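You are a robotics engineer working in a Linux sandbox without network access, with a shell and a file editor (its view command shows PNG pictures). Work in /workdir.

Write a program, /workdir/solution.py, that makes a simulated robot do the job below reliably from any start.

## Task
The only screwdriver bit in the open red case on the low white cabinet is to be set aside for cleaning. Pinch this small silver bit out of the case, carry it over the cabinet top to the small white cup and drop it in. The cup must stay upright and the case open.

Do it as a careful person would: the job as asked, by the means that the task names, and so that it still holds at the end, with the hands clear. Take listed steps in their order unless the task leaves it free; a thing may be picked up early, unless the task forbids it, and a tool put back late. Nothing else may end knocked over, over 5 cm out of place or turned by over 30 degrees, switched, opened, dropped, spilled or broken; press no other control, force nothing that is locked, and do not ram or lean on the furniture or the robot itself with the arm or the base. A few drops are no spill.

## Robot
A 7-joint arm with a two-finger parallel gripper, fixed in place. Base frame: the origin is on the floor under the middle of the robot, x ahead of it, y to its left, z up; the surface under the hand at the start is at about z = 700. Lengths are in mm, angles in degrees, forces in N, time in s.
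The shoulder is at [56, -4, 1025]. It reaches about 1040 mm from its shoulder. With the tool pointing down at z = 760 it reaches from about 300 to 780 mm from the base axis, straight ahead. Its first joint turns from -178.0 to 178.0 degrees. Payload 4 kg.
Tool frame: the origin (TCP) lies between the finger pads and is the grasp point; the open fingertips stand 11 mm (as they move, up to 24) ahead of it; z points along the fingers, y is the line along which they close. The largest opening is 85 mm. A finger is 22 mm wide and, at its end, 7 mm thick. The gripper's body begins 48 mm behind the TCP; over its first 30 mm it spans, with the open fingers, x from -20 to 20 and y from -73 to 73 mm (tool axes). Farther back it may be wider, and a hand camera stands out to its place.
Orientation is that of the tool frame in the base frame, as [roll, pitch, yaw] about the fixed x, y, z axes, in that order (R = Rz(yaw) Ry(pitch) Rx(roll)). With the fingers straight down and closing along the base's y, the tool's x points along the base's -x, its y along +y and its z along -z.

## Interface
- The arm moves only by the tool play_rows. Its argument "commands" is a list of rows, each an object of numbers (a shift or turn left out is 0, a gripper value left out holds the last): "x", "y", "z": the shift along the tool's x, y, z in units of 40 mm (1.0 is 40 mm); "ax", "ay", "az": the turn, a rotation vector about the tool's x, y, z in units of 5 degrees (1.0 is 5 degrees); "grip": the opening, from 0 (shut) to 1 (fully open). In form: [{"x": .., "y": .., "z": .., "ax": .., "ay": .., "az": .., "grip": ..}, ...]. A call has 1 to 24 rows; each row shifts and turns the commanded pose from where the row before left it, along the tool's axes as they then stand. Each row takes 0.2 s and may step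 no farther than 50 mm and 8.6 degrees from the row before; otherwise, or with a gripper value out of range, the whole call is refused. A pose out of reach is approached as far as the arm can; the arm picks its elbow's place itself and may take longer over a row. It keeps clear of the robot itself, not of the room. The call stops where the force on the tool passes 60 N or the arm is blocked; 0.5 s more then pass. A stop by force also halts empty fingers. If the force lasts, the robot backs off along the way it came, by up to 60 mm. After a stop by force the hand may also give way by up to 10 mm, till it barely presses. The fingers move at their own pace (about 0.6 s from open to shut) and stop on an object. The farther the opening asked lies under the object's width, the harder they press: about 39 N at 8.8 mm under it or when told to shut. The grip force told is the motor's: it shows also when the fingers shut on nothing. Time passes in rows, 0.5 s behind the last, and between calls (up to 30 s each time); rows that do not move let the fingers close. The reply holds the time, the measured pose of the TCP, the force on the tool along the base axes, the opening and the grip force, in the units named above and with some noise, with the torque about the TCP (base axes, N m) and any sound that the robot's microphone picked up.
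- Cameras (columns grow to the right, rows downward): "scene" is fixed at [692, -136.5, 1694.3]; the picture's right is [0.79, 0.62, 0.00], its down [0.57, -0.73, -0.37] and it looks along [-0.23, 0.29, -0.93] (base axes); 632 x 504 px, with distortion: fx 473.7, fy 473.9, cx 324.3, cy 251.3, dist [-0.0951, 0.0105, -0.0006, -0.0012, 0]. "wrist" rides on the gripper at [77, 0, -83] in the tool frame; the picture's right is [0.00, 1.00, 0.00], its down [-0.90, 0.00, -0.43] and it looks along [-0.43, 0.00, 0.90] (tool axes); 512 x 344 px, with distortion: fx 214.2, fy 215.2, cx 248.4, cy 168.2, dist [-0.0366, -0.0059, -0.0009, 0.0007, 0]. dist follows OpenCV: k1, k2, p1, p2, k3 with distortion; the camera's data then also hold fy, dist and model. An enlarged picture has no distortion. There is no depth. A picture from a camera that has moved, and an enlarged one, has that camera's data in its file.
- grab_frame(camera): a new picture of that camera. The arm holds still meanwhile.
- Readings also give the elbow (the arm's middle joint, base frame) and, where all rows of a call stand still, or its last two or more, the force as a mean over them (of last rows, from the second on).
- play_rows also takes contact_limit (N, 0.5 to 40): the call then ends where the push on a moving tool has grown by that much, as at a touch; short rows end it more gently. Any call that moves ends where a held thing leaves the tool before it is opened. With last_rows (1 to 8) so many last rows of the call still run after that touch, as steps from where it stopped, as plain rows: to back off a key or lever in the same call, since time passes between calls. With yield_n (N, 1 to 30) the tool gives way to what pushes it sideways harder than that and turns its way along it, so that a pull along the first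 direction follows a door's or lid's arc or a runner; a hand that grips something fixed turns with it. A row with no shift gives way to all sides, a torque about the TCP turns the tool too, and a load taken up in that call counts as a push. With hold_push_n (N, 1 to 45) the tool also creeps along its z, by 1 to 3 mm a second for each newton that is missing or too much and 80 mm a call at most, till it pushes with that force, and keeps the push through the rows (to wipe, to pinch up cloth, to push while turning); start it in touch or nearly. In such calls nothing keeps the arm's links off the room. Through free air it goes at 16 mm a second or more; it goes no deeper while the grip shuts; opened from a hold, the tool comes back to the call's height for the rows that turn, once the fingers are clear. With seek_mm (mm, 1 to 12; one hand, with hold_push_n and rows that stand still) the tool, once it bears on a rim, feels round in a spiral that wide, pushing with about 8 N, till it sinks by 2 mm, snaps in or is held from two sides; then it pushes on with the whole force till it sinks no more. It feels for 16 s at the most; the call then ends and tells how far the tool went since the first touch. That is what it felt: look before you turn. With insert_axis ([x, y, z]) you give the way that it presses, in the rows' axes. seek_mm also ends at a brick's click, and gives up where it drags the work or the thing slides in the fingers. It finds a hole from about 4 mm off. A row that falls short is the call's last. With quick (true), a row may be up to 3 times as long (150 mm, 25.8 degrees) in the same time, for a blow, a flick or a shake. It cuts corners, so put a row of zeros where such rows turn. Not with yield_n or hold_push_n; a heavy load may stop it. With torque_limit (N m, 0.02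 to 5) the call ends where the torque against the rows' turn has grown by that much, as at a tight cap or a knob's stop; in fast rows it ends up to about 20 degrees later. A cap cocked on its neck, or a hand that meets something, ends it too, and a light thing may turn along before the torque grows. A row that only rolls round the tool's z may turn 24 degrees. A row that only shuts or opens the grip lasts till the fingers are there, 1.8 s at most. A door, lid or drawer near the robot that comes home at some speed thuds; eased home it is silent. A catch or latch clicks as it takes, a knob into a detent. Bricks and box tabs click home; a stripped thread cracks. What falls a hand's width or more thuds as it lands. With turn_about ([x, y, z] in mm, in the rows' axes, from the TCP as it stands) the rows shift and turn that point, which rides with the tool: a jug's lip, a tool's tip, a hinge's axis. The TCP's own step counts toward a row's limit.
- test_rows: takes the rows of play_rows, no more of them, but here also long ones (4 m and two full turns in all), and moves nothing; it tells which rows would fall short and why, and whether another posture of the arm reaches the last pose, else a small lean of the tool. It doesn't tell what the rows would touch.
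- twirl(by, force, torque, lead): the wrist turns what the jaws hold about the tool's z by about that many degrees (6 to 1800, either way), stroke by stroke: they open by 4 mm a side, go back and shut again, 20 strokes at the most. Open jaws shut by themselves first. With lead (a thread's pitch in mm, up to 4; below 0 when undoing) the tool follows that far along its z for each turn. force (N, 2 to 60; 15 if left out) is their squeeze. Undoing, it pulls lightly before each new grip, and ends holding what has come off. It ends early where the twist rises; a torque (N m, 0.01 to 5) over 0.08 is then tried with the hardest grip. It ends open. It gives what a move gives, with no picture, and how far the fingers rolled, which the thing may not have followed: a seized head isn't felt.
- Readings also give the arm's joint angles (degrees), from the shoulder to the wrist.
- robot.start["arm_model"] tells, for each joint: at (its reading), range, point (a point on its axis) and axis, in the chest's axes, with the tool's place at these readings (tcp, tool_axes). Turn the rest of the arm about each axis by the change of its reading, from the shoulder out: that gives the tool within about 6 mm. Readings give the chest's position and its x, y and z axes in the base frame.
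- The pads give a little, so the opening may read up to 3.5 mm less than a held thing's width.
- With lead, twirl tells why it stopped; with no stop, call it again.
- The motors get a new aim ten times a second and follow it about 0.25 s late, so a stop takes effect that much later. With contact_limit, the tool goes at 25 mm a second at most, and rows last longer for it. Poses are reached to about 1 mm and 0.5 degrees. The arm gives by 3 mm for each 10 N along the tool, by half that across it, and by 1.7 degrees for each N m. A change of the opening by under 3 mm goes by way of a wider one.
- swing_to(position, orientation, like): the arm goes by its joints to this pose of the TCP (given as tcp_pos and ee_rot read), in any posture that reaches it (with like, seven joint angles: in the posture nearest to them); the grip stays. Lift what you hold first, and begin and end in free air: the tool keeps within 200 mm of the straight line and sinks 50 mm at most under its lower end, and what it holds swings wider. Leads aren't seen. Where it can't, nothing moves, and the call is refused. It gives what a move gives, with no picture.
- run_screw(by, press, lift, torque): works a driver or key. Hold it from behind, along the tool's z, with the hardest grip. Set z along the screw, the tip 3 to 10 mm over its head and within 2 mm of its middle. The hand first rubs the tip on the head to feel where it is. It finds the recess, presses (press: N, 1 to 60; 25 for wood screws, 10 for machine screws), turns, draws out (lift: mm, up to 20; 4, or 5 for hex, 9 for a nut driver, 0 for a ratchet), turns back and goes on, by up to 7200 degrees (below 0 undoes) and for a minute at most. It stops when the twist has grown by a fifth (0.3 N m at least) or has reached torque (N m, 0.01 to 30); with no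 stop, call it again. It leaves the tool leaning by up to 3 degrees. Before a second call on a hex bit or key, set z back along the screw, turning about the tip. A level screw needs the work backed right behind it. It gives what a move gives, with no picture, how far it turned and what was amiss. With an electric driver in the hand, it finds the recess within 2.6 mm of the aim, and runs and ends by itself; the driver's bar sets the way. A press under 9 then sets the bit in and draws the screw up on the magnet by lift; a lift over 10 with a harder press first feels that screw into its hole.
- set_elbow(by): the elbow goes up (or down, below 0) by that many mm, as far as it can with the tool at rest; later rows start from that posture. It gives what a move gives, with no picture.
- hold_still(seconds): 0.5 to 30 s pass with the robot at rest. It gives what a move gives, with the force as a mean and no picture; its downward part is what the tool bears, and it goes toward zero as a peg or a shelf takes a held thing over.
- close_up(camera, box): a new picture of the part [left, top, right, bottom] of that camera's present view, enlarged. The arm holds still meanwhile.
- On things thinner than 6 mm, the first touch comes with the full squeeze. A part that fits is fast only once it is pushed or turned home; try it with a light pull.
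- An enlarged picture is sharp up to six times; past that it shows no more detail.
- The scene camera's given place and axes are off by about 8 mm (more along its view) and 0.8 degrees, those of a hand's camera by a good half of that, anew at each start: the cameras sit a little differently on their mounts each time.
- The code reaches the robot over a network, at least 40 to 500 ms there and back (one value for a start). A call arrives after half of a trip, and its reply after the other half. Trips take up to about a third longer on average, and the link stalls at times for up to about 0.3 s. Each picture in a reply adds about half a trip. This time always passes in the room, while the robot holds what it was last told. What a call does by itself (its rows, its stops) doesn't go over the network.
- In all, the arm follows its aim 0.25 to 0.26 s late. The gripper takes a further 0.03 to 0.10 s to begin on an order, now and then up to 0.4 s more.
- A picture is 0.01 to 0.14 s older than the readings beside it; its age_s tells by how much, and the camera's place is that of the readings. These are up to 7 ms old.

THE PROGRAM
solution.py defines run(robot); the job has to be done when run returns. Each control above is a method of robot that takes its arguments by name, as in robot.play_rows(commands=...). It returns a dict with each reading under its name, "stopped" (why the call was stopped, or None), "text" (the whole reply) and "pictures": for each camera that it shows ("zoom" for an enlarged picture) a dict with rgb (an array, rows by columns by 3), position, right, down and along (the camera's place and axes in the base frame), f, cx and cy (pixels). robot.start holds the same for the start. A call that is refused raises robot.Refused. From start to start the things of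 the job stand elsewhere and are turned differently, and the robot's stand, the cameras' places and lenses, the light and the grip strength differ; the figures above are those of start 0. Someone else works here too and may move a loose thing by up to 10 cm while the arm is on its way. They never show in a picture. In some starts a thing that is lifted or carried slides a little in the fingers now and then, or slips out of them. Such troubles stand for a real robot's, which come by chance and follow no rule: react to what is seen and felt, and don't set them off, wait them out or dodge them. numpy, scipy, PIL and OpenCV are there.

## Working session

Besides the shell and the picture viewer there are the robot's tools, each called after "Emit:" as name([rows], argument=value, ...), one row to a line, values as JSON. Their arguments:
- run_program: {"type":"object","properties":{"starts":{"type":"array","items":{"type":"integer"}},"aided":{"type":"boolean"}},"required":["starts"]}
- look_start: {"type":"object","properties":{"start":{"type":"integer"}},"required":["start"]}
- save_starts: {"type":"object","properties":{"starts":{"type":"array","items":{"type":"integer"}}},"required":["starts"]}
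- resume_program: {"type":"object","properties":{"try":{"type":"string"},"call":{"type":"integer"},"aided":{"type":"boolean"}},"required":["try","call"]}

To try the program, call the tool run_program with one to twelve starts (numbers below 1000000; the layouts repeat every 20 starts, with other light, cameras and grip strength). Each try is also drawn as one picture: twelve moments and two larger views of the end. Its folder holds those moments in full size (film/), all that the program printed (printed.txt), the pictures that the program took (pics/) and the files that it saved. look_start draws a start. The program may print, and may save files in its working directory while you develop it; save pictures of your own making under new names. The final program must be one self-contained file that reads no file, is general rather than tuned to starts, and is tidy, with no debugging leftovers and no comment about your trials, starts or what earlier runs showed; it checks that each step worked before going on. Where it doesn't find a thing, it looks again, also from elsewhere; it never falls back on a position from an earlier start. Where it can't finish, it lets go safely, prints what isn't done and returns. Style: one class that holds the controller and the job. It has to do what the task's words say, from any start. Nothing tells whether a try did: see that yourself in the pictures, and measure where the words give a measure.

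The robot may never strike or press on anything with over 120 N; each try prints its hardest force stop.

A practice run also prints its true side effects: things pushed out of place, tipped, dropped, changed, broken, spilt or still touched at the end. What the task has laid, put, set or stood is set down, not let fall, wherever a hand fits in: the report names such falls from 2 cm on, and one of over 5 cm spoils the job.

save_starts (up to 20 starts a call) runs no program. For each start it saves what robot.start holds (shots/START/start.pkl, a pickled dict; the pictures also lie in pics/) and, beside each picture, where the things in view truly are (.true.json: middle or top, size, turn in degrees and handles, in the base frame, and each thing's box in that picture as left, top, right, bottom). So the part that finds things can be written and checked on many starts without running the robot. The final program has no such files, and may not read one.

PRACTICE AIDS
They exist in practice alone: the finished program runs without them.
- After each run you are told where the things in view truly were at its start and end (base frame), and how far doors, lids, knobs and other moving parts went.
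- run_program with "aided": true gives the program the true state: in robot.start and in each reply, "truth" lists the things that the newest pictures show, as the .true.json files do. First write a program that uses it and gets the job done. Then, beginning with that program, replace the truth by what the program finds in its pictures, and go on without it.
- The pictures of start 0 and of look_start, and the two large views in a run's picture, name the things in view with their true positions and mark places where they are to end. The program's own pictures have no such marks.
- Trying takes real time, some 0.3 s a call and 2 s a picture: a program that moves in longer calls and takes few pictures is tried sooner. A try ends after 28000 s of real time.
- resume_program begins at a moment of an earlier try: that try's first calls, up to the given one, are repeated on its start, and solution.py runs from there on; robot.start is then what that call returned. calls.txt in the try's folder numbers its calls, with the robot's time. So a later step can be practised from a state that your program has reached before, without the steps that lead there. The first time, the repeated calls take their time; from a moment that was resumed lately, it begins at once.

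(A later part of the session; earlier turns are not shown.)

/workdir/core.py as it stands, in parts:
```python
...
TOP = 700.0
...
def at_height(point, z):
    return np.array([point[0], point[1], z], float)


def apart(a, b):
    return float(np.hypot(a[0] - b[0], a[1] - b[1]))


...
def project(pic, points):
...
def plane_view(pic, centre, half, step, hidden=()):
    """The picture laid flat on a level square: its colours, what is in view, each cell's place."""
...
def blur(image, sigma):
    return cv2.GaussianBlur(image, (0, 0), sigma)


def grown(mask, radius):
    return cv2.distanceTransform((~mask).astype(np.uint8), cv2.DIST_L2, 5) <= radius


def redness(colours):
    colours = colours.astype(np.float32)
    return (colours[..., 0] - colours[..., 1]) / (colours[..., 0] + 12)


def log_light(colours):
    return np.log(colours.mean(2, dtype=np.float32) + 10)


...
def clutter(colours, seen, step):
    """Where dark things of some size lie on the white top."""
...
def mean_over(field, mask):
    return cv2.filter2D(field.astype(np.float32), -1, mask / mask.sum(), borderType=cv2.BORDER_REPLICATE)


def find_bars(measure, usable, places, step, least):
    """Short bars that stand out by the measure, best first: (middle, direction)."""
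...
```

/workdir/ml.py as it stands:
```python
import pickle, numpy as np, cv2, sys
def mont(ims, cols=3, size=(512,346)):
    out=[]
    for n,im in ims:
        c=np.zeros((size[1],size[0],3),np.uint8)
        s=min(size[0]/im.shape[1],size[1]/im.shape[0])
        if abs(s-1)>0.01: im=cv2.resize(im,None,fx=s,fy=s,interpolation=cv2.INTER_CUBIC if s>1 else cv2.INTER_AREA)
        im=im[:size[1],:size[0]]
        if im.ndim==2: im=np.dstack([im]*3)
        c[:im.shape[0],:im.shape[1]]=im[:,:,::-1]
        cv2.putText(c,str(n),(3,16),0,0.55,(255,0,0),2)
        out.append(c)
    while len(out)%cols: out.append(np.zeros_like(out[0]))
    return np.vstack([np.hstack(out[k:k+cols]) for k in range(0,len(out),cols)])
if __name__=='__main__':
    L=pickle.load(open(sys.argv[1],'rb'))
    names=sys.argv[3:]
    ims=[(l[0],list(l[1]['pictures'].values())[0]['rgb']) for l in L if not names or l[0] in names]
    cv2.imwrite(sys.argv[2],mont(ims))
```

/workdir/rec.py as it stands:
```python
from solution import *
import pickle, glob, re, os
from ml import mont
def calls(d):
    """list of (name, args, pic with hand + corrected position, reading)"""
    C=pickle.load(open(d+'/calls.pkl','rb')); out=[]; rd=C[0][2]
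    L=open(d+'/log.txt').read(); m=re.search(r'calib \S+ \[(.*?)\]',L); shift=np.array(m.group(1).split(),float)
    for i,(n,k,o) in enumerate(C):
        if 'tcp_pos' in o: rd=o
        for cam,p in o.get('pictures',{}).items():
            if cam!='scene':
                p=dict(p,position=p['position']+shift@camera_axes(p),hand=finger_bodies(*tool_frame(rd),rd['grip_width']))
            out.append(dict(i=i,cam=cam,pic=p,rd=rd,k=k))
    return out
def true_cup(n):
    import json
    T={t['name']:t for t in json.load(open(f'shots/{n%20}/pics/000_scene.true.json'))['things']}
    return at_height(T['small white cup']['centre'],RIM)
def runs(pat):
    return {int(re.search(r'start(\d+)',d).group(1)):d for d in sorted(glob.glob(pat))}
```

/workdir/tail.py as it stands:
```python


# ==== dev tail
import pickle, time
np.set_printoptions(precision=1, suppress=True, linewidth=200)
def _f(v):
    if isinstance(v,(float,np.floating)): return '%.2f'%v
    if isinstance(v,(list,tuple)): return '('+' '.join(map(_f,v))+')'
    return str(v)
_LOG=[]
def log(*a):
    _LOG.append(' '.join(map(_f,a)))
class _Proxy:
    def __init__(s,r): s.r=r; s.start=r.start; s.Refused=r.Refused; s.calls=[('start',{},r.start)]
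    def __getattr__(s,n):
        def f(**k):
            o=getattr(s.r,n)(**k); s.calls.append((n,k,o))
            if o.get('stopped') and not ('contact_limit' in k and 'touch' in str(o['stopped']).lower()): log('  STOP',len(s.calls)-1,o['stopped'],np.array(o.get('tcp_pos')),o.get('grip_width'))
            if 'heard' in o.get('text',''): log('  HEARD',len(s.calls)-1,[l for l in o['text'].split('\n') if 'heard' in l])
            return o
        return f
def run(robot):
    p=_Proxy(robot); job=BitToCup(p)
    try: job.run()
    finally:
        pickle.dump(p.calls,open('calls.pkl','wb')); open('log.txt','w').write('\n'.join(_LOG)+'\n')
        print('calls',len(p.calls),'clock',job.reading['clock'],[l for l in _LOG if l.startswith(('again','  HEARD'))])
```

```bash
cd /workdir && sed -n 345,545p core.py
```

```text
    sigma = max(0.7, 0.7 * np.linalg.norm(at_height(guess, RIM) - pic["position"]) / pic["f"]) / step
    gy, gx = np.gradient(blur(log_light(colours), sigma) * sigma)
    size = np.sqrt(gx ** 2 + gy ** 2 + 0.008 ** 2)
    gx, gy = gx / size * seen, gy / size * seen
    half = int((CUP_RADIUS + 4) / step)
    y, x = np.mgrid[-half:half + 1, -half:half + 1] * step
    angle, radius = np.arctan2(y, x), np.hypot(x, y)

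    def around(field, at, wave=1.0):
        band = np.exp(-0.5 * ((radius - at) / 1.2) ** 2)
        return cv2.filter2D(field.astype(np.float32), -1, band * wave / band.sum())[half:-half, half:-half]

    edge, inner = CUP_RADIUS - 1.3, CUP_RADIUS - 3.0
    roundness = around(gx ** 2 - gy ** 2, edge, np.cos(2 * angle)) + around(2 * gx * gy, edge, np.sin(2 * angle))
    hollowness = around(gx, inner, np.cos(angle)) + around(gy, inner, np.sin(angle))
    telling = seen * np.where(blur(colours.mean(2), sigma) > 250, 0.5, 1.0)
    score = (roundness + hollowness) / 2 / np.maximum(around(telling, edge), 0.45)
    row, column = next(peaks(score, 1, 1))
    return float(score[row, column]), places[row + half, column + half]


def rim_is_pale(pic, cup):
    colours, seen, places = plane_view(pic, cup, CUP_RADIUS, 1.0)
    lip = abs(np.linalg.norm(places - cup, axis=2) - CUP_RADIUS + 2) < 1.5
    return (seen[lip].mean() > 0.6
            and np.percentile(colours[lip & seen].min(1), 15) > 0.48 * np.percentile(pic["rgb"], 80))


def find_cups(pic, centre, radius):
    """Cups near the centre, best first."""
    step, margin = 2.0, 20
    colours, seen, places = plane_view(pic, at_height(centre, RIM), radius + margin * step, step)
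    light = np.where(seen, blur(log_light(colours), 1.5), np.nan)
    size = len(light) - 2 * margin

    def ring(reach):
        shifts = [margin + np.rint(reach / step * heading(a)[:2]).astype(int) for a in range(0, 360, 18)]
        return np.array([light[row:row + size, column:column + size] for column, row in shifts])

    shade = ring(CUP_RADIUS + 3) - ring(CUP_RADIUS - 11)
    hollow = np.nan_to_num(np.clip(shade, -0.15, 0.2)).mean(0)
    fits = [fit_rim(pic, places[row + margin, column + margin]) for row, column in peaks(hollow, margin, 8)]
    fits = [fit for fit in fits if rim_is_pale(pic, fit[1])]
    log('cupfits',sorted(fits,key=lambda f:-f[0])[:3])
    return ranked(fits, 0.55)


def find_in_scene(find, reply):
    return find(reply["pictures"]["scene"], MAP_CENTRE, MAP_HALF)


def mean_over(field, mask):
    return cv2.filter2D(field.astype(np.float32), -1, mask / mask.sum(), borderType=cv2.BORDER_REPLICATE)


def find_bars(measure, usable, places, step, least):
    """Short bars that stand out by the measure, best first: (middle, direction)."""
    half = int(22 / step)
    y, x = np.mgrid[-half:half + 1, -half:half + 1] * step
    directions = np.radians(np.arange(0, 180, 12))
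    contrasts = usable * np.array([measure(c, s, x * c + y * s, y * c - x * s)
                                   for c, s in zip(np.cos(directions), np.sin(directions))])
    best, bars = contrasts.max(0), []
    for row, column in peaks(best, BIT_LENGTH / step, 4):
        if best[row, column] > least:
            close = np.linalg.norm(places - places[row, column], axis=2) < BIT_LENGTH / 2
            weights = np.maximum(contrasts[:, close] - 0.6 * best[row, column], 0)
            direction = np.angle(weights.sum(1) @ np.exp(2j * directions), deg=True) / 2
            bars.append((weights.sum(0) @ places[close] / weights.sum(), direction)); log('  bar', best[row, column], bars[-1])
    return bars


def bits_in_case(pic, centre, half, case):
    """Grey bars on the case's red floor."""
    step = 0.5
    colours, seen, places = plane_view(pic, at_height(centre, CASE_FLOOR + 5), half, step)
    red = redness(colours)
    inside = seen & in_tray(case, places)
    if inside.sum() * step ** 2 < 500 or np.median(red[inside]) < 0.25:
        return []
    grey = np.clip(1 - red / np.median(red[inside]), 0, 1) * inside

    def greyer_than_around(c, s, along, across):
        beside = [(abs(along) < 8) & (abs(across - k) < 1) for k in (-6, 6)]
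        beyond = [(abs(across) < 4) & (abs(along - k) < 1.5) for k in (-17, 17)]
        core = mean_over(grey, (abs(along) < 9) & (abs(across) < 2))
        return core - np.max([mean_over(grey, mask) for mask in beside + beyond], axis=0)

    return find_bars(greyer_than_around, inside, places, step, 0.3)


def bits_on_top(pic, centre, half, hidden):
    """Short bundles of rising and falling edges on the plain white top, outside the hidden bodies."""
    step = 0.5
    colours, seen, places = plane_view(pic, at_height(centre, TOP + 4), half, step, hidden)
    usable = ~grown(clutter(colours, seen, step) | (blur(redness(colours), 2) > 0.35) | ~seen, 1 / step)
    slope = np.array(np.gradient(blur(log_light(colours), 0.5 / step), step))
    gy, gx = slope / np.sqrt((slope ** 2).sum(0) + 0.03 ** 2)

    def edges_that_end(c, s, along, across):
        side, front = gy * c - gx * s, gx * c + gy * s
        core = (abs(along) < 9) & (abs(across) < 5)
        both_ways = np.min([mean_over(np.maximum(k * side, 0) ** 2 * usable, core) for k in (-1, 1)], axis=0)
        beyond = [mean_over(np.where(seen, side ** 2, 0.6), (abs(across) < 5) & (abs(along - k) < 2))
                  for k in (-19, 19)]
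        return 2 * both_ways - 0.5 * mean_over(front ** 2, core) - 0.7 * np.max(beyond, axis=0)

    return find_bars(edges_that_end, usable, places, step, 0.15)


def bit_in_cup(pic, cup):
    """Whether something casts a shadow on the cup's even floor; glints alone do not count."""
    step, middle = 0.5, at_height(cup, CUP_FLOOR + 2)
    colours, seen, places = plane_view(pic, middle, 26, step)
    light = blur(log_light(colours), 0.5 / step)
    shadow = percentile_filter(light, 40, size=int(13 / step)) - light > 0.06
    return (shadow & seen & (np.linalg.norm(places - middle, axis=2) < 16)).sum() * step ** 2 > 15


# ---------------------------------------------------------------- planning

def plan_pinch(middle, direction, floor, obstacles, near_yaw):
    """The best pinch: (fingertips' place, yaw, opening).

    It keeps the hand off the obstacles, the bit in sight and the fingertips level.
    Where they must slope, it brings the pads' lower corners to the bit.
    """
    obstacles = obstacles[np.linalg.norm(obstacles - middle, axis=1) < 200]
    plans = []
    for skew, flip in product((0, -15, 15, -30, 30, 90), (0, 180)):
        turn = wrapped(direction + skew + flip - bearing(middle))
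        if abs(turn) > WRIST_LIMIT:
            continue
        yaw = bearing(middle) + turn
        axes = tool_axes(yaw, reach_lean(at_height(middle, floor), tip_ahead(0), yaw))
        sight = np.linspace(middle, middle + axes @ (CAMERA_PLACE - (HOVER + tip_ahead(0)) * UP), 40)[3:]
        hidden = np.linalg.norm(obstacles[:, None] - sight, axis=2).min(initial=99.0) < 10
        span = abs(heading(skew)[:2]) @ (BIT_WIDTH, BIT_LENGTH)
        slopes = abs(axes[2, :2])
        low_corner_shift = np.clip(30 * axes[2, 0], -7, 7)
        turn_cost = abs(skew) / 30 + abs(yaw - near_yaw) / 200 + slopes @ (6, 40) + 8 * hidden
        for slack, shift, offset in product((14, 8), (0, -5, 5, -10, 10), (0, -0.3, 0.3)):
            opening = span + slack
            tips = (at_height(middle, floor + slopes @ (PAD_HALF, opening / 2 + 7))
                    + shift * heading(yaw) + offset * slack * heading(yaw + 90))
            gap = hand_clearance((obstacles - tips) @ axes + tip_ahead(opening) * UP, opening)
            cost = turn_cost + abs(shift - low_corner_shift) / 8 + 2 * abs(offset) - slack / 8
            plans.append((2 * min(gap, 2) + 0.3 * min(gap, 4) - cost, (tips, yaw, opening, gap, hidden)))
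    return ranked(plans, -np.inf)[0]


def plan_waypoint(bare, places, start, goal):
    """A place to pass, so that the way leads over the bare top, away from clutter, edges and the end of reach."""
    room = cv2.distanceTransform(bare.astype(np.uint8), cv2.DIST_L2, 5) * MAP_STEP
    stretch = np.linalg.norm(places - at_height(SHOULDER, TOP), axis=2) - EASY_REACH
    toll = np.clip(np.maximum(1 - room / 70, stretch / 350), 0.1, 1)

    def cost(a, b):
        cells = (np.linspace(a[:2], b[:2], 50) - places[0, 0, :2]) / MAP_STEP
        return apart(a, b) * map_coordinates(toll, cells.T[::-1], order=0, cval=1).mean()

    choices = [place for place in places[::10, ::10][room[::10, ::10] > 40] if within_reach(place)]
    return min([start, *choices], key=lambda place: cost(start, place) + cost(place, goal))


def depth_in_cup(opening):
    """How far the TCP can go below the rim while the opened fingers stay clear of it."""
    lip = np.array([(CUP_RADIUS - 3) * heading(a) for a in range(0, 360, 5)])
    return max(depth for depth in range(-30, 10, 2) if hand_clearance(lip - depth * UP, opening) > 4.5)


# ---------------------------------------------------------------- the controller and the job

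class BitToCup:
    """Drives the arm and does the job."""

    def __init__(self, robot):
        self.robot, self.reading = robot, robot.start
        self.camera_shift = np.zeros(3)
        self.case = self.cup = self.taken_from = self.left_at = None
        self.map = level_grid(MAP_CENTRE, MAP_HALF, MAP_STEP)
        self.bare = np.zeros(self.map.shape[:2], bool)
        self.clutter = np.zeros((0, 3))

    # The arm.

    @property
    def tcp(self):
        return tool_frame(self.reading)[0]

    @property
    def holding(self):
        return self.reading["grasp_force"] > 10 and self.reading["grip_width"] > 2

    def posture(self):
        """The tool's present yaw and lean."""
        tcp, axes = tool_frame(self.reading)
        pivot = np.cross(axes[:, 2], UP)
        lean = np.degrees(np.arccos(np.clip(-axes[2, 2], -1, 1))) * pivot / max(np.linalg.norm(pivot), 1e-9)
        x, y, _ = Rotation.from_rotvec(-lean, degrees=True).apply(axes[:, 0])
        return bearing(tcp) + wrapped(np.degrees(np.arctan2(y, x)) - bearing(tcp)), lean
```

```bash
cd /workdir && cat t18.py t19.py t15.py; for s in 260 245 261; do echo == $s; cat runs/016_start$s/log.txt | cut -c1-200 | head -60; done
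```

```text
import solution as N, importlib.util, numpy as np
src=open('core_v2.py').read()+"\ndef log(*a): pass\n"; O=type(N)('o'); exec(src,O.__dict__)
np.set_printoptions(precision=1,suppress=True)
for bit,case in (((737,-35),(768,-6.5)),((772,1),(803,29)),((772,-70),(803,-42)),((807,-35),(839,-6))):
  for d in ((0,0),(1,1),(-1,-1)):
    c=np.array([case[0]+d[0],case[1]+d[1],315.]); m=np.array([*bit,709.])
    ob=np.vstack([N.wall_points(c),N.lid_points(c,20)])
    print(bit,d,[(p[0]-m,round(p[1]),round(p[2],1),round(p[3],1)) for p in (M.plan_pinch(m,-33.5,704.,ob,147) for M in (O,N))])
for r in ((780,210),(821,248)):
  for a in range(0,180,30):
    m=np.array([*r,704.]); p=N.plan_pinch(m,a,700.,np.zeros((0,3)),160); print(r,a,p[0]-m,round(p[1]),round(p[2]),N.pointing_pose(p[0],24,p[1])[2])
from rec import *
import sys
ims=[]
for n,p in ((260,(792,73,703)),(245,(755,19,703)),(261,(762,30,703))):
    C=[c for c in calls(f'runs/016_start{n}') if c['cam']=='zoom' and c['i']>24]
    k=0
    for c in C:
        px=project(c['pic'],np.array(p,float)); h,w=c['pic']['rgb'].shape[:2]
        if 0<px[0]<w and 0<px[1]<h:
            im=c['pic']['rgb'].copy(); cv2.circle(im,tuple(int(v) for v in px),int(w/10),(255,0,255),1)
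            ims.append((f"{n} {c['i']} z{c['rd']['tcp_pos'][2]:.0f}",im)); k+=1
            if k>=(6 if n==260 else 3): break
cv2.imwrite('v/a.png',mont(ims,3,(512,346)))
from rec import *
import sys
ims=[]
places=level_grid(MAP_CENTRE,MAP_HALF,MAP_STEP)
for n,d in runs(sys.argv[1]).items():
    L=open(d+'/log.txt').read()
    A=[c for c in calls(d) if c['cam']!='scene' and c['i']>0]
    C=[c for c in A if c['cam']=='wrist' and c['rd']['tcp_pos'][2]>1000]
    c=C[0]
    case=np.array(re.search(r'confirm find_cases \[(.*?)\]',L).group(1).split(),float)
    cup=np.array(re.search(r'confirm find_cups \[.*?\] \(\[(.*?)\]',L).group(1).split(),float)
    case2=np.array(re.search(r'confirm find_cases \[.*?\] \(\[(.*?)\]',L).group(1).split(),float)
    bit=np.array(re.search(r'bits in case \(\(\[(.*?)\]',L).group(1).split(),float)
    mid=at_height((case+cup)/2,TOP)
    import time; t=time.time(); 
    bare=bare_top(c['pic'],np.linalg.norm(places-mid,axis=2)<200)
    w=plan_waypoint(bare,places,bit,cup); t=time.time()-t
    col,seen,_=plane_view(c['pic'],MAP_CENTRE,MAP_HALF,MAP_STEP)
    im=col.copy(); im[bare]*=(0.6,0.9,0.6)
    b2=bare.copy()
    for a in A:
        if a['cam']=='wrist' and a['i']>c['i'] and a['rd']['tcp_pos'][2]>875: b2|=bare_top(a['pic'],b2)
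    im[b2&~bare]=(100,100,255); im=im.astype(np.uint8)
    px=lambda p:((np.array(p)[...,:2]-places[0,0,:2])/MAP_STEP).astype(np.int32)
    corners=np.array([(616,631),(1040,215),(620,-208),(181,227)])+case2[:2]-(768,-7)
    cv2.polylines(im,[px(corners)],True,(0,100,255),1)
    cv2.polylines(im,[px([bit,w,cup])],False,(255,0,255),2)
    known=np.vstack([places[b2],cup_points(cup),tray_corners(case2,0,[0])])
    cv2.polylines(im,[cv2.convexHull(px(known))],True,(255,255,0),1)
    ims.append((f'{n} {t:.2f}',im[150:,100:]))
cv2.imwrite('v/a.png',mont(ims,4,(401,361)))
== 260
cupfits ((0.94 [415.5 268.  778. ]))
scene ([415.5 268.  778. ]) ([845.4   0.5 314.5])
calib 1.00 [-1.1  1.4  1.8]
cupfits ((0.78 [409.5 264.  778. ]) (0.71 [410. 266. 778.]) (0.69 [402.  272.5 778. ]))
confirm find_cups [415.5 268.  778. ] ([409.5 264.  778. ] [410. 266. 778.] [402.  272.5 778. ])
confirm find_cases [845.4   0.5 314.5] ([839.1  -8.1 315. ])
  bar 0.76 ([807.4 -36.7 709. ] -32.73)
bits in case (([807.4 -36.7 709. ] -32.73))
plan 3.65 False [813.9 -35.9 705.7] 147.27 20.30 [-4.4 -7.8  0. ]
  bar 0.79 ([807.2 -36.  709. ] -32.53)
bits (([807.2 -36.  709. ] -32.53)) (True)
  STOP 19 stopped in row 6: the force on the tool changed by as much as was asked; the commanded pose now lies on the row's line, as far along as the tool got [810.3 -33.3 729.6] 20.40
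touch [-0.2  0.   0.5] True
shut 6.30 40.30
waypoint [780. 200. 843.]
SLIP [788.2  87.2 843.3]
again carry [788.2  87.2 843.3]
TRUTH driver bit [792.  73. 703.] 173.00 90
cupfits ((0.77 [409.5 264.5 778. ]) (0.74 [410.5 266.  778. ]) (0.68 [397.5 267.  778. ]))
confirm find_cups [409.5 264.  778. ] ([409.5 264.5 778. ] [410.5 266.  778. ] [397.5 267.  778. ])
  bar 0.16 ([793.9  73.5 704. ] 30.05)
bits (([793.9  73.5 704. ] 30.05)) (True)
plan 1.22 True [803.9  73.5 701. ] 0.05 31.96 [ 0.1 -7.   0. ]
  bar 0.36 ([754.3  67.  704. ] -52.78)
bits (([754.3  67.  704. ] -52.78)) (True)
again no shift [793.9  73.5 704. ]
confirm find_cases [839.1  -8.1 315. ] ([841.9  -5.9 314. ])
bits in case ()
  bar 0.48 ([ 798.  -127.1  704. ] -25.49)
  bar 0.29 ([951.1  45.9 704. ] 5.69)
  bar 0.18 ([964.9  37.4 704. ] -48.70)
bits (([ 798.  -127.1  704. ] -25.49) ([951.1  45.9 704. ] 5.69) ([964.9  37.4 704. ] -48.70)) (False False False)
  bar 0.33 ([966.2  22.5 704. ] -55.20)
  bar 0.27 ([792.4  70.7 704. ] 28.79)
  bar 0.24 ([996.5   0.7 704. ] -48.27)
bits (([966.2  22.5 704. ] -55.20) ([792.4  70.7 704. ] 28.79) ([996.5   0.7 704. ] -48.27)) (False True False)
plan 2.47 False [802.1  73.1 701. ] 13.79 26.56 [ 1.3 -5.8  0. ]
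bits () ()
again no shift [792.4  70.7 704. ]
confirm find_cases [841.9  -5.9 314. ] ([838.7  -5.7 315. ])
bits in case ()
  bar 0.56 ([983.9  -9.4 704. ] 46.33)
  bar 0.38 ([1022.    68.3  704. ] -26.29)
  bar 0.34 ([ 948.8 -102.4  704. ] 26.74)
  bar 0.31 ([1003.  -131.2  704. ] -41.97)
bits (([983.9  -9.4 704. ] 46.33) ([1022.    68.3  704. ] -26.29) ([ 948.8 -102.4  704. ] 26.74) ([1003.  -131.2  704. ] -41.97)) (False False False False)
  bar 0.29 ([792.6  75.3 704. ] 21.90)
bits (([792.6  75.3 704. ] 21.90)) (True)
plan 4.60 False [801.9  79.  701. ] 21.90 20.30 [ 2.4 -6.6  0. ]
  bar 0.40 ([758.4  60.  704. ] -76.09)
bits (([758.4  60.  704. ] -76.09)) (True)
again no shift [792.6  75.3 704. ]
confirm find_cases [838.7  -5.7 315. ] ([841.6  -3.9 314. ])
bits in case ()
bits () ()
  bar 0.25 ([729.6 -41.2 704. ] 53.15)
  bar 0.19 ([792.7  74.6 704. ] 27.35)
bits (([729.6 -41.2 704. ] 53.15) ([792.7  74.6 704. ] 27.35)) (True True)
plan -11.32 True [729.6 -41.2 700. ] 53.15 20.30 [ 0. -0.  0.]
bits () ()
== 245
cupfits ((0.96 [462.  166.5 778. ]) (0.60 [  58.5 -163.   778. ]))
scene ([462.  166.5 778. ] [  58.5 -163.   778. ]) ([812.2 -39.9 314. ])
calib 1.00 [-6.3 -3.5 -7.1]
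cupfits ((0.73 [459.  164.5 778. ]) (0.41 [393.5 117.5 778. ]))
confirm find_cups [462.  166.5 778. ] ([459.  164.5 778. ])
confirm find_cases [812.2 -39.9 314. ] ([804.7 -42.3 -45. ])
  bar 0.74 ([772.8 -71.5 709. ] -32.32)
bits in case (([772.8 -71.5 709. ] -32.32))
plan 3.17 False [775.1 -67.9 704.2] 147.68 20.30 [-1.  -1.7  0. ]
  bar 0.78 ([772.3 -70.8 709. ] -32.02)
bits (([772.3 -70.8 709. ] -32.02)) (True)
  STOP 19 stopped in row 5: the force on the tool changed by as much as was asked; the commanded pose now lies on the row's line, as far along as the tool got [774.3 -66.7 728.5] 19.30
touch [0.5 0.2 0.5] True
shut 6.10 31.40
waypoint [800. 180. 843.]
  HEARD 22 (heard: thud)
SLIP [785.2  43.6 842.1]
again carry [785.2  43.6 842.1]
TRUTH driver bit [755.  19. 703.] -36.00 90
cupfits ((0.74 [459.  164.5 778. ]))
confirm find_cups [459.  164.5 778. ] ([459.  164.5 778. ])
bits () ()
confirm find_cases [804.7 -42.3 -45. ] ([805.8 -41.2 -45. ])
bits in case ()
  bar 0.46 ([ 760.3 -165.2  704. ] -39.43)
  bar 0.39 ([929.3  27.  704. ] 61.76)
bits (([ 760.3 -165.2  704. ] -39.43) ([929.3  27.  704. ] 61.76)) (False False)
  bar 0.32 ([1000.7  -42.2  704. ] -44.79)
  bar 0.32 ([965.8 -15.4 704. ] -60.92)
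  bar 0.31 ([1001.6   84.3  704. ] -52.74)
bits (([1000.7  -42.2  704. ] -44.79) ([965.8 -15.4 704. ] -60.92) ([1001.6   84.3  704. ] -52.74)) (False False False)
confirm find_cases [805.8 -41.2 -45. ] ([803.2 -42.4 315.5])
bits in case ()
  bar 0.45 ([967.8 -42.4 704. ] 50.60)
  bar 0.34 ([ 954.6 -125.   704. ] -41.85)
  bar 0.30 ([970.7 -65.  704. ] -49.29)
  bar 0.30 ([ 983.4 -164.8  704. ] -38.83)
bits (([967.8 -42.4 704. ] 50.60) ([ 954.6 -125.   704. ] -41.85) ([970.7 -65.  704. ] -49.29) ([ 983.4 -164.8  704. ] -38.83)) (False False False False)
bits () ()
confirm find_cases [803.2 -42.4 315.5] ([804.5 -43.  315. ])
bits in case ()
bits () ()
bits () ()
confirm find_cases [804.5 -43.  315. ] ([803.  -43.3 -44. ])
bits in case ()
  bar 0.36 ([ 754.1 -169.4  704. ] -42.95)
bits (([ 754.1 -169.4  704. ] -42.95)) (False)
bits () ()
confirm find_cases [803.  -43.3 -44. ] ([805.8 -40.8 -45. ])
bits in case ()
  bar 0.28 ([911.9  -4.7 704. ] -28.32)
bits (([911.9  -4.7 704. ] -28.32)) (False)
== 261
cupfits ((0.89 [621.  213.5 778. ]) (0.59 [ 719.5 -145.   778. ]) (0.37 [373.5 368.5 778. ]))
scene ([621.  213.5 778. ] [ 719.5 -145.   778. ]) ([821.4   2.2 -44.5])
calib 1.00 [ 6.6 -3.9 -1.2]
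cupfits ((0.75 [640.5 203.5 778. ]) (0.64 [633.5 213.5 778. ]))
confirm find_cups [621.  213.5 778. ] ([640.5 203.5 778. ] [633.5 213.5 778. ])
confirm find_cases [821.4   2.2 -44.5] ([839.2  -7.  315. ])
  bar 0.69 ([807.4 -36.1 709. ] -32.91)
bits in case (([807.4 -36.1 709. ] -32.91))
plan 3.31 False [813.9 -35.3 705.7] 147.09 20.30 [-4.4 -7.8  0. ]
  bar 0.70 ([807.3 -35.9 709. ] -32.11)
bits (([807.3 -35.9 709. ] -32.11)) (True)
  STOP 19 stopped in row 8: the force on the tool changed by as much as was asked; the commanded pose now lies on the row's line, as far along as the tool got [810.9 -33.7 729.4] 20.60
touch [ 0.4 -0.4  0.3] True
shut 6.10 19.30
waypoint [794.7 -24.8 843. ]
  HEARD 23 (heard: thud)
SLIP [732.7  67.5 846.9]
again carry [732.7  67.5 846.9]
TRUTH driver bit [762.  30. 703.] -145.00 90
cupfits ((0.74 [641. 203. 778.]) (0.70 [633. 210. 778.]))
confirm find_cups [640.5 203.5 778. ] ([641. 203. 778.] [633. 210. 778.])
bits () ()
confirm find_cases [839.2  -7.  315. ] ([838.6  -7.4 -44. ])
bits in case ()
  bar 0.44 ([ 798.5 -120.9  704. ] -16.51)
  bar 0.24 ([952.7  52.2 704. ] 13.67)
  bar 0.16 ([ 779.8 -136.1  704. ] -56.09)
bits (([ 798.5 -120.9  704. ] -16.51) ([952.7  52.2 704. ] 13.67) ([ 779.8 -136.1  704. ] -56.09)) (False False False)
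  bar 0.32 ([951.6  25.3 704. ] 53.96)
bits (([951.6  25.3 704. ] 53.96)) (False)
confirm find_cases [838.6  -7.4 -44. ] ([836.8  -6.5 -44. ])
bits in case ()
  bar 0.52 ([992.5  -6.6 704. ] 47.99)
  bar 0.34 ([981.9 -85.3 704. ] -36.64)
  bar 0.32 ([ 944.9 -129.   704. ] 39.11)
  bar 0.31 ([1013.5 -131.5  704. ] -43.42)
bits (([992.5  -6.6 704. ] 47.99) ([981.9 -85.3 704. ] -36.64) ([ 944.9 -129.   704. ] 39.11) ([1013.5 -131.5  704. ] -43.42)) (False False False False)
  bar 0.19 ([730.9  93.7 704. ] -19.87)
bits (([730.9  93.7 704. ] -19.87)) (True)
plan -5.14 True [728.7  94.5 700. ] 70.13 33.00 [ 0. -0.  0.]
bits () ()
again no shift [730.9  93.7 704. ]
confirm find_cases [836.8  -6.5 -44. ] ([839.1  -5.4 315. ])
bits in case ()
bits () ()
bits () ()
confirm find_cases [839.1  -5.4 315. ] ([837.1  -6.  315.5])
bits in case ()
  bar 0.20 ([ 786.  -123.2  704. ] -12.52)
bits (([ 786.  -123.2  704. ] -12.52)) (False)
bits () ()
confirm find_cases [837.1  -6.  315.5] ([839.7  -6.3 315. ])
bits in case ()
bits () ()
```

```bash
cd /workdir && cp core.py core_v3.py && cat core.py tail.py > solution.py && cat > t20.py <<'EOF'
from rec import *
import solution as S, sys
from multiprocessing import Pool
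def variant(margin, wb):
    def f(pic, centre, half, hidden):
        step = 0.5
        colours, seen, places = plane_view(pic, at_height(centre, TOP + 4), half, step, hidden)
        dark=clutter(colours, seen, step)
        usable = ~grown(dark | (blur(redness(colours), 2) > 0.35) | ~seen, 1 / step)
        free = ~grown(dark, margin/step) if margin else np.ones_like(dark)
        slope = np.array(np.gradient(blur(log_light(colours), 0.5 / step), step))
        gy, gx = slope / np.sqrt((slope ** 2).sum(0) + 0.03 ** 2)
        def edges_that_end(c, s, along, across):
            side, front = gy * c - gx * s, gx * c + gy * s
            core = (abs(along) < 9) & (abs(across) < 5)
            both_ways = np.min([mean_over(np.maximum(k * side, 0) ** 2 * usable, core) for k in (-1, 1)], axis=0)
            beyond = [mean_over(np.where(seen, np.where(free,side ** 2,wb*side**2), 0.6), (abs(across) < 5) & (abs(along - k) < 2))
                      for k in (-19, 19)]
            return 2 * both_ways - 0.5 * mean_over(front ** 2*np.where(free,1,wb), core) - 0.7 * np.max(beyond, axis=0)
        S._LOG.clear(); out=[]
        S.log=lambda *a: out.append(a)
        find_bars(edges_that_end, usable, places, step, 0.08)
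        return [(a[1],a[2]) for a in out]
    return f
V={'now':variant(0,1),'m2':variant(2,0),'m4':variant(4,0),'m4h':variant(4,0.4)}
def work(a):
    n,p=a
    C=[c for c in calls(f'runs/016_start{n}') if c['cam']=='zoom' and c['i']>24]
    res=[]
    for c in C:
        px=project(c['pic'],np.array(p,float)); h,w=c['pic']['rgb'].shape[:2]
        if 0<px[0]<w and 0<px[1]<h:
            line=f"{n} {c['i']} z{c['rd']['tcp_pos'][2]:.0f} "
            for k,f in V.items():
                B=f(c['pic'],np.array(p,float),60,[])
                t=[(round(s,2),round(b[1])) for s,b in B if apart(b[0],p)<8]; o=[round(s,2) for s,b in B if apart(b[0],p)>=8]
                line+=f" | {k} {t} {o}"
            res.append(line.replace('np.float32','').replace('np.float64',''))
    return res
for r in Pool(3).map(work,((260,(792,73,703)),(245,(755,19,703)),(261,(762,30,703)))): print('\n'.join(r))
EOF
python3 t20.py
```

```text
260 28 z885  | now [((0.22), 28)] [] | m2 [((0.3), 31)] [(0.27), (0.17), (0.11)] | m4 [((0.33), 33)] [(0.33), (0.2), (0.14)] | m4h [((0.29), 29)] [(0.22), (0.13)]
260 32 z774  | now [] [(0.14)] | m2 [((0.18), 32)] [(0.14)] | m4 [((0.19), 32)] [(0.14)] | m4h [((0.14), 25)] [(0.14)]
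260 39 z883  | now [((0.13), 25)] [(0.27)] | m2 [((0.23), 33)] [(0.27)] | m4 [((0.26), 33)] [(0.31), (0.1)] | m4h [((0.2), 28)] [(0.27)]
260 42 z882  | now [((0.33), 28)] [] | m2 [((0.43), 33)] [(0.17), (0.13), (0.13)] | m4 [((0.45), 34)] [(0.21), (0.18), (0.18)] | m4h [((0.41), 30)] [(0.08)]
260 46 z775  | now [] [] | m2 [((0.23), 39)] [] | m4 [((0.25), 40)] [] | m4h [((0.15), 29)] []
260 50 z886  | now [((0.38), 19)] [] | m2 [((0.39), 16)] [(0.26), (0.25), (0.1)] | m4 [((0.41), 15)] [(0.34), (0.21), (0.1)] | m4h [((0.39), 17)] [(0.26)]
260 53 z877  | now [((0.41), 26)] [] | m2 [((0.46), 31)] [(0.27)] | m4 [((0.49), 31)] [(0.3)] | m4h [((0.44), 27)] [(0.2)]
260 56 z889  | now [((0.28), 22)] [] | m2 [((0.33), 27)] [(0.17), (0.17), (0.13)] | m4 [((0.36), 26)] [(0.2), (0.2), (0.19)] | m4h [((0.33), 24)] [(0.15), (0.12)]
260 60 z774  | now [] [] | m2 [((0.21), 30)] [] | m4 [((0.23), 27)] [] | m4h [((0.15), 27)] []
260 64 z886  | now [((0.31), 21)] [] | m2 [((0.36), 27)] [(0.16), (0.13), (0.09)] | m4 [((0.38), 26)] [(0.2), (0.2), (0.13)] | m4h [((0.35), 23)] [(0.12)]
260 67 z891  | now [((0.3), 20)] [] | m2 [((0.36), 23)] [(0.13), (0.13), (0.12)] | m4 [((0.39), 22)] [(0.18), (0.18), (0.17)] | m4h [((0.35), 20)] []
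260 70 z890  | now [((0.21), 27)] [(0.09)] | m2 [((0.28), 30)] [(0.3), (0.28)] | m4 [((0.32), 30)] [(0.33), (0.33), (0.08)] | m4h [((0.27), 27)] [(0.24), (0.21)]
260 79 z776  | now [] [(0.22), (0.15)] | m2 [((0.18), 32)] [(0.22), (0.15)] | m4 [((0.19), 32)] [(0.22), (0.15)] | m4h [((0.13), 26)] [(0.22), (0.15)]
260 83 z885  | now [((0.31), 17)] [(0.09)] | m2 [((0.33), 16)] [(0.28), (0.17)] | m4 [((0.36), 15)] [(0.37), (0.26), (0.09)] | m4h [((0.34), 16)] [(0.27)]
260 86 z892  | now [((0.37), 28)] [] | m2 [((0.4), 31)] [(0.24), (0.19), (0.12)] | m4 [((0.42), 30)] [(0.32), (0.25), (0.14)] | m4h [((0.4), 28)] [(0.18), (0.18)]
260 90 z776  | now [] [] | m2 [((0.23), 38)] [] | m4 [((0.25), 36)] [] | m4h [((0.17), 30)] []
260 94 z884  | now [((0.22), 27)] [] | m2 [((0.3), 29)] [(0.18), (0.13), (0.1)] | m4 [((0.34), 29)] [(0.2), (0.18), (0.12)] | m4h [((0.29), 28)] [(0.11), (0.08)]
260 98 z776  | now [] [(0.08)] | m2 [((0.19), 33)] [(0.1), (0.08)] | m4 [((0.21), 34)] [(0.13), (0.08)] | m4h [((0.15), 26)] [(0.08)]
260 105 z882  | now [((0.35), 32)] [] | m2 [((0.4), 43)] [(0.2), (0.16)] | m4 [((0.43), 44)] [(0.32), (0.23), (0.13)] | m4h [((0.4), 37)] [(0.23), (0.12)]
260 109 z776  | now [] [] | m2 [((0.18), 34)] [] | m4 [((0.2), 36)] [] | m4h [((0.13), 27)] []
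245 28 z886  | now [] [] | m2 [((0.28), -42)] [(0.27), (0.2), (0.15)] | m4 [((0.3), -43)] [(0.36), (0.28), (0.21)] | m4h [((0.15), -33)] [(0.25), (0.13), (0.11)]
245 34 z886  | now [] [] | m2 [] [(0.22), (0.14), (0.13), (0.11)] | m4 [] [(0.29), (0.27), (0.2), (0.13)] | m4h [] [(0.21), (0.13), (0.09)]
245 37 z883  | now [] [] | m2 [((0.12), -37)] [(0.16), (0.15)] | m4 [((0.14), -30)] [(0.25), (0.18), (0.13)] | m4h [] [(0.11)]
245 40 z890  | now [] [(0.09), (0.08)] | m2 [((0.3), -40)] [(0.32), (0.1), (0.09)] | m4 [((0.33), -44)] [(0.41), (0.16), (0.15)] | m4h [((0.15), -34)] [(0.29), (0.11)]
245 43 z880  | now [] [] | m2 [((0.14), -42)] [(0.23), (0.19)] | m4 [] [(0.27), (0.24), (0.16)] | m4h [] [(0.12), (0.11)]
245 46 z890  | now [] [(0.1)] | m2 [((0.27), -38)] [(0.2), (0.15), (0.11)] | m4 [((0.28), -40)] [(0.28), (0.23), (0.13)] | m4h [((0.16), -27)] [(0.15), (0.12), (0.09)]
245 49 z889  | now [] [] | m2 [((0.29), -39)] [(0.2), (0.09)] | m4 [((0.3), -40)] [(0.25), (0.13), (0.09)] | m4h [((0.16), -29)] [(0.2)]
245 52 z889  | now [] [] | m2 [] [(0.18), (0.11), (0.1), (0.09)] | m4 [] [(0.21), (0.17), (0.14), (0.13)] | m4h [] [(0.09)]
245 55 z889  | now [] [(0.13)] | m2 [] [(0.31), (0.22), (0.13), (0.09)] | m4 [] [(0.38), (0.28), (0.19), (0.16)] | m4h [] [(0.29), (0.17)]
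245 58 z889  | now [] [] | m2 [((0.26), -40)] [(0.24), (0.18), (0.13)] | m4 [((0.3), -43)] [(0.35), (0.23), (0.19)] | m4h [((0.12), -33)] [(0.21), (0.13)]
245 61 z890  | now [] [] | m2 [((0.19), -42)] [(0.31), (0.17), (0.16)] | m4 [((0.21), -43)] [(0.35), (0.24), (0.2)] | m4h [] [(0.23), (0.11)]
245 64 z886  | now [] [(0.08)] | m2 [] [(0.29), (0.19), (0.14), (0.14)] | m4 [] [(0.38), (0.25), (0.21), (0.16)] | m4h [] [(0.27), (0.18)]
245 70 z887  | now [] [] | m2 [((0.23), -40)] [(0.25), (0.2), (0.12)] | m4 [((0.25), -42)] [(0.35), (0.3), (0.18)] | m4h [((0.1), -27)] [(0.21), (0.16), (0.11)]
261 29 z892  | now [] [] | m2 [] [(0.23), (0.15), (0.14), (0.11)] | m4 [] [(0.31), (0.15), (0.13), (0.11)] | m4h [] [(0.14)]
261 35 z886  | now [] [] | m2 [] [(0.24), (0.18), (0.14), (0.1)] | m4 [] [(0.33), (0.22), (0.16), (0.12)] | m4h [] [(0.14), (0.09)]
261 38 z889  | now [] [] | m2 [] [(0.11)] | m4 [] [(0.12), (0.1)] | m4h [] []
261 41 z886  | now [] [] | m2 [] [(0.13)] | m4 [] [(0.16), (0.09)] | m4h [] []
261 44 z878  | now [] [] | m2 [] [(0.09)] | m4 [] [(0.14), (0.09), (0.09)] | m4h [] []
261 47 z890  | now [] [] | m2 [((0.1), 64)] [(0.17), (0.14), (0.12)] | m4 [((0.13), 76)] [(0.24), (0.21), (0.14)] | m4h [] [(0.15), (0.1)]
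261 51 z772  | now [] [] | m2 [] [(0.21)] | m4 [] [(0.28), (0.1)] | m4h [] [(0.08)]
261 55 z888  | now [] [] | m2 [] [(0.14)] | m4 [] [(0.17), (0.09)] | m4h [] [(0.09)]
261 58 z889  | now [] [] | m2 [] [(0.13), (0.1)] | m4 [] [(0.16), (0.1), (0.1)] | m4h [] []
261 61 z890  | now [] [] | m2 [] [(0.18), (0.14)] | m4 [] [(0.2), (0.17), (0.14)] | m4h [] []
261 64 z885  | now [] [] | m2 [] [(0.12), (0.09)] | m4 [] [(0.13), (0.1), (0.1)] | m4h [] []
261 67 z891  | now [] [] | m2 [] [(0.18), (0.1)] | m4 [] [(0.21), (0.2)] | m4h [] [(0.09)]
261 70 z888  | now [] [] | m2 [] [(0.22), (0.15), (0.08)] | m4 [] [(0.27), (0.17), (0.14), (0.13)] | m4h [] []
261 76 z881  | now [] [] | m2 [((0.1), -77)] [(0.26), (0.25)] | m4 [] [(0.33), (0.29), (0.1)] | m4h [] [(0.15), (0.12)]
```

```bash
cd /workdir && for f in runs/*/log.txt; do awk -v f=$f '/^plan /{g=$2; line=$0; pend=1; next} pend&&/^shut|^again/{ if (g<2.0) print f, line, "=>", $0; pend=0}' $f; done | cut -c1-200 | sort -k3 -g | head -60
```

```text
runs/009_start144/log.txt plan -11.36 [ 735.8 -131.3  700. ] 93.68 17.96 31.96 [-0. -0.  0.] => again pinch [ 735.6 -132.   774.2]
runs/009_start152/log.txt plan -11.36 [751.7 -87.3 700. ] -45.87 6.30 20.30 [-0. -0.  0.] => again pinch [751.2 -87.8 776.1]
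runs/016_start260/log.txt plan -11.32 True [729.6 -41.2 700. ] 53.15 20.30 [ 0. -0.  0.] => again no shift [729.6 -41.2 704. ]
runs/009_start144/log.txt plan -11.31 [689.8  14.9 700. ] 72.00 6.30 20.30 [ 0. -0.  0.] => again pinch [689.7  14.4 774.8]
runs/009_start154/log.txt plan -11.28 [754.3 -87.2 700. ] -36.72 17.96 31.96 [-0. -0.  0.] => again pinch [754.5 -87.3 776.2]
runs/009_start150/log.txt plan -11.17 [ 716.  -130.1  700. ] -48.42 6.30 14.30 [-0. -0.  0.] => again pinch [ 715.8 -131.8  775.9]
runs/009_start144/log.txt plan -10.54 [ 729.4 -102.   700. ] 45.83 12.56 26.56 [ 0. -0.  0.] => again pinch [ 728.1 -102.5  775.9]
runs/009_start148/log.txt plan -10.42 [727.8  21.5 700. ] 50.94 6.30 20.30 [ 0. -0.  0.] => again pinch [729.   20.5 774.4]
runs/009_start152/log.txt plan -9.57 [924.2  88.7 700. ] -41.79 6.30 20.30 [-22.7 -31.7   0. ] => again pinch [885.5 115.4 757.8]
runs/009_start150/log.txt plan -9.48 [736.8  38.8 700. ] 77.73 17.96 25.96 [ 0. -0.  0.] => again pinch [736.3  38.2 774.9]
runs/009_start148/log.txt plan -9.25 [730.4 -96.1 700. ] -60.00 6.30 20.30 [-0. -0.  0.] => again pinch [730.5 -96.6 774.4]
runs/009_start154/log.txt plan -8.75 [925.1 -86.1 700. ] 57.32 25.00 39.00 [ 28.2 -27.    0. ] => again pinch [ 882.9 -126.6  772.7]
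runs/009_start154/log.txt plan -8.22 [925.6  88.4 700. ] 127.53 12.56 26.56 [-26.7 -28.4   0. ] => again pinch [890.1 121.5 758.1]
runs/009_start150/log.txt plan -7.83 [729.6 -99.6 700. ] 45.12 12.56 26.56 [ 0. -0.  0.] => again pinch [ 729.9 -102.3  776.1]
runs/013_start184/log.txt plan -7.38 False [737.2 -28.2 704. ] 54.44 33.00 [ 0. -0.  0.] => again touch [739.  -29.1 737.2]
runs/012_start179/log.txt plan -7.29 True [805.3  66.5 704. ] 50.35 39.00 [ 6.3 -6.4  0. ] => again no shift [799.   58.8 709. ]
runs/009_start152/log.txt plan -7.07 [753.7 -93.2 700. ] 31.46 25.00 39.00 [ 0. -0.  0.] => again pinch [753.6 -92.7 774.9]
runs/009_start152/log.txt plan -6.96 [764.7 -62.4 700. ] -53.72 6.30 20.30 [-0. -0.  0.] => again pinch [765.2 -62.7 776.9]
runs/013_start184/log.txt plan -6.90 False [737.1 -28.5 704. ] 54.56 33.00 [ 0. -0.  0.] => again touch [738.9 -28.  737. ]
runs/013_start184/log.txt plan -6.61 False [735.1 -29.3 704. ] 56.21 33.00 [ 0. -0.  0.] => again touch [738.4 -30.3 737.3]
runs/009_start148/log.txt plan -6.33 [557.   37.1 700. ] -33.61 25.00 39.00 [-0. -0.  0.] => again pinch [556.4  36.7 773.9]
runs/013_start184/log.txt plan -6.15 False [735.9 -28.7 704. ] 56.50 33.00 [ 0. -0.  0.] => again touch [739.1 -27.6 737.1]
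runs/013_start184/log.txt plan -5.68 False [738.2 -28.8 704. ] 56.03 33.00 [ 0. -0.  0.] => again touch [737.9 -29.2 737.4]
runs/012_start179/log.txt plan -5.40 True [808.8  35.  704. ] 30.07 33.00 [ 3.6 -7.1  0. ] => again no shift [816.3  42.1 709. ]
runs/016_start261/log.txt plan -5.14 True [728.7  94.5 700. ] 70.13 33.00 [ 0. -0.  0.] => again no shift [730.9  93.7 704. ]
runs/009_start148/log.txt plan -4.96 [ 730.6 -117.   700. ] 57.47 25.00 39.00 [ 0. -0.  0.] => again pinch [ 730.9 -116.5  773.5]
runs/016_start251/log.txt plan -1.77 False [696.4 272.7 700. ] -20.07 31.96 [-0. -0.  0.] => shut 5.90 33.70
runs/009_start144/log.txt plan -0.98 [ 734.9 -123.4  700. ] -2.19 17.96 31.96 [-0. -0.  0.] => again pinch [ 734.1 -122.6  774.5]
runs/016_start260/log.txt plan -0.87 False [803.3  68.2 701. ] -3.09 31.96 [-0.3 -7.   0. ] => again no shift [793.3  68.7 704. ]
runs/011_start150/log.txt plan 1.03 False [731.5  55.  700. ] 16.80 39.00 [ 0. -0.  0.] => shut 25.40 36.10
runs/009_start150/log.txt plan 1.18 [ 799.3 -144.3  700. ] -55.94 12.56 26.56 [-7.7 -6.4  0. ] => again pinch [ 792.5 -135.   774.7]
runs/016_start260/log.txt plan 1.22 True [803.9  73.5 701. ] 0.05 31.96 [ 0.1 -7.   0. ] => again no shift [793.9  73.5 704. ]
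runs/009_start148/log.txt plan 1.49 [ 797.  -144.3  700. ] -44.29 6.30 20.30 [-5.2 -6.1  0. ] => again pinch [ 789.4 -137.5  776.5]
```

```bash
cd /workdir && cat runs/013_start184/printed.txt | cut -c1-300; python3 t15.py 'runs/016_*' 2>&1 | tail -3
```

```text
MODE 4
Not done: the bit is not known to be in the cup (no bit was found that the fingers could reach).
calls 61 clock 118.6 ['again touch [738.4 -30.3 737.3]', 'again touch [738.9 -28.  737. ]', 'again touch [737.9 -29.2 737.4]', 'again touch [739.  -29.1 737.2]', 'again touch [739.1 -27.6 737.1]']
```

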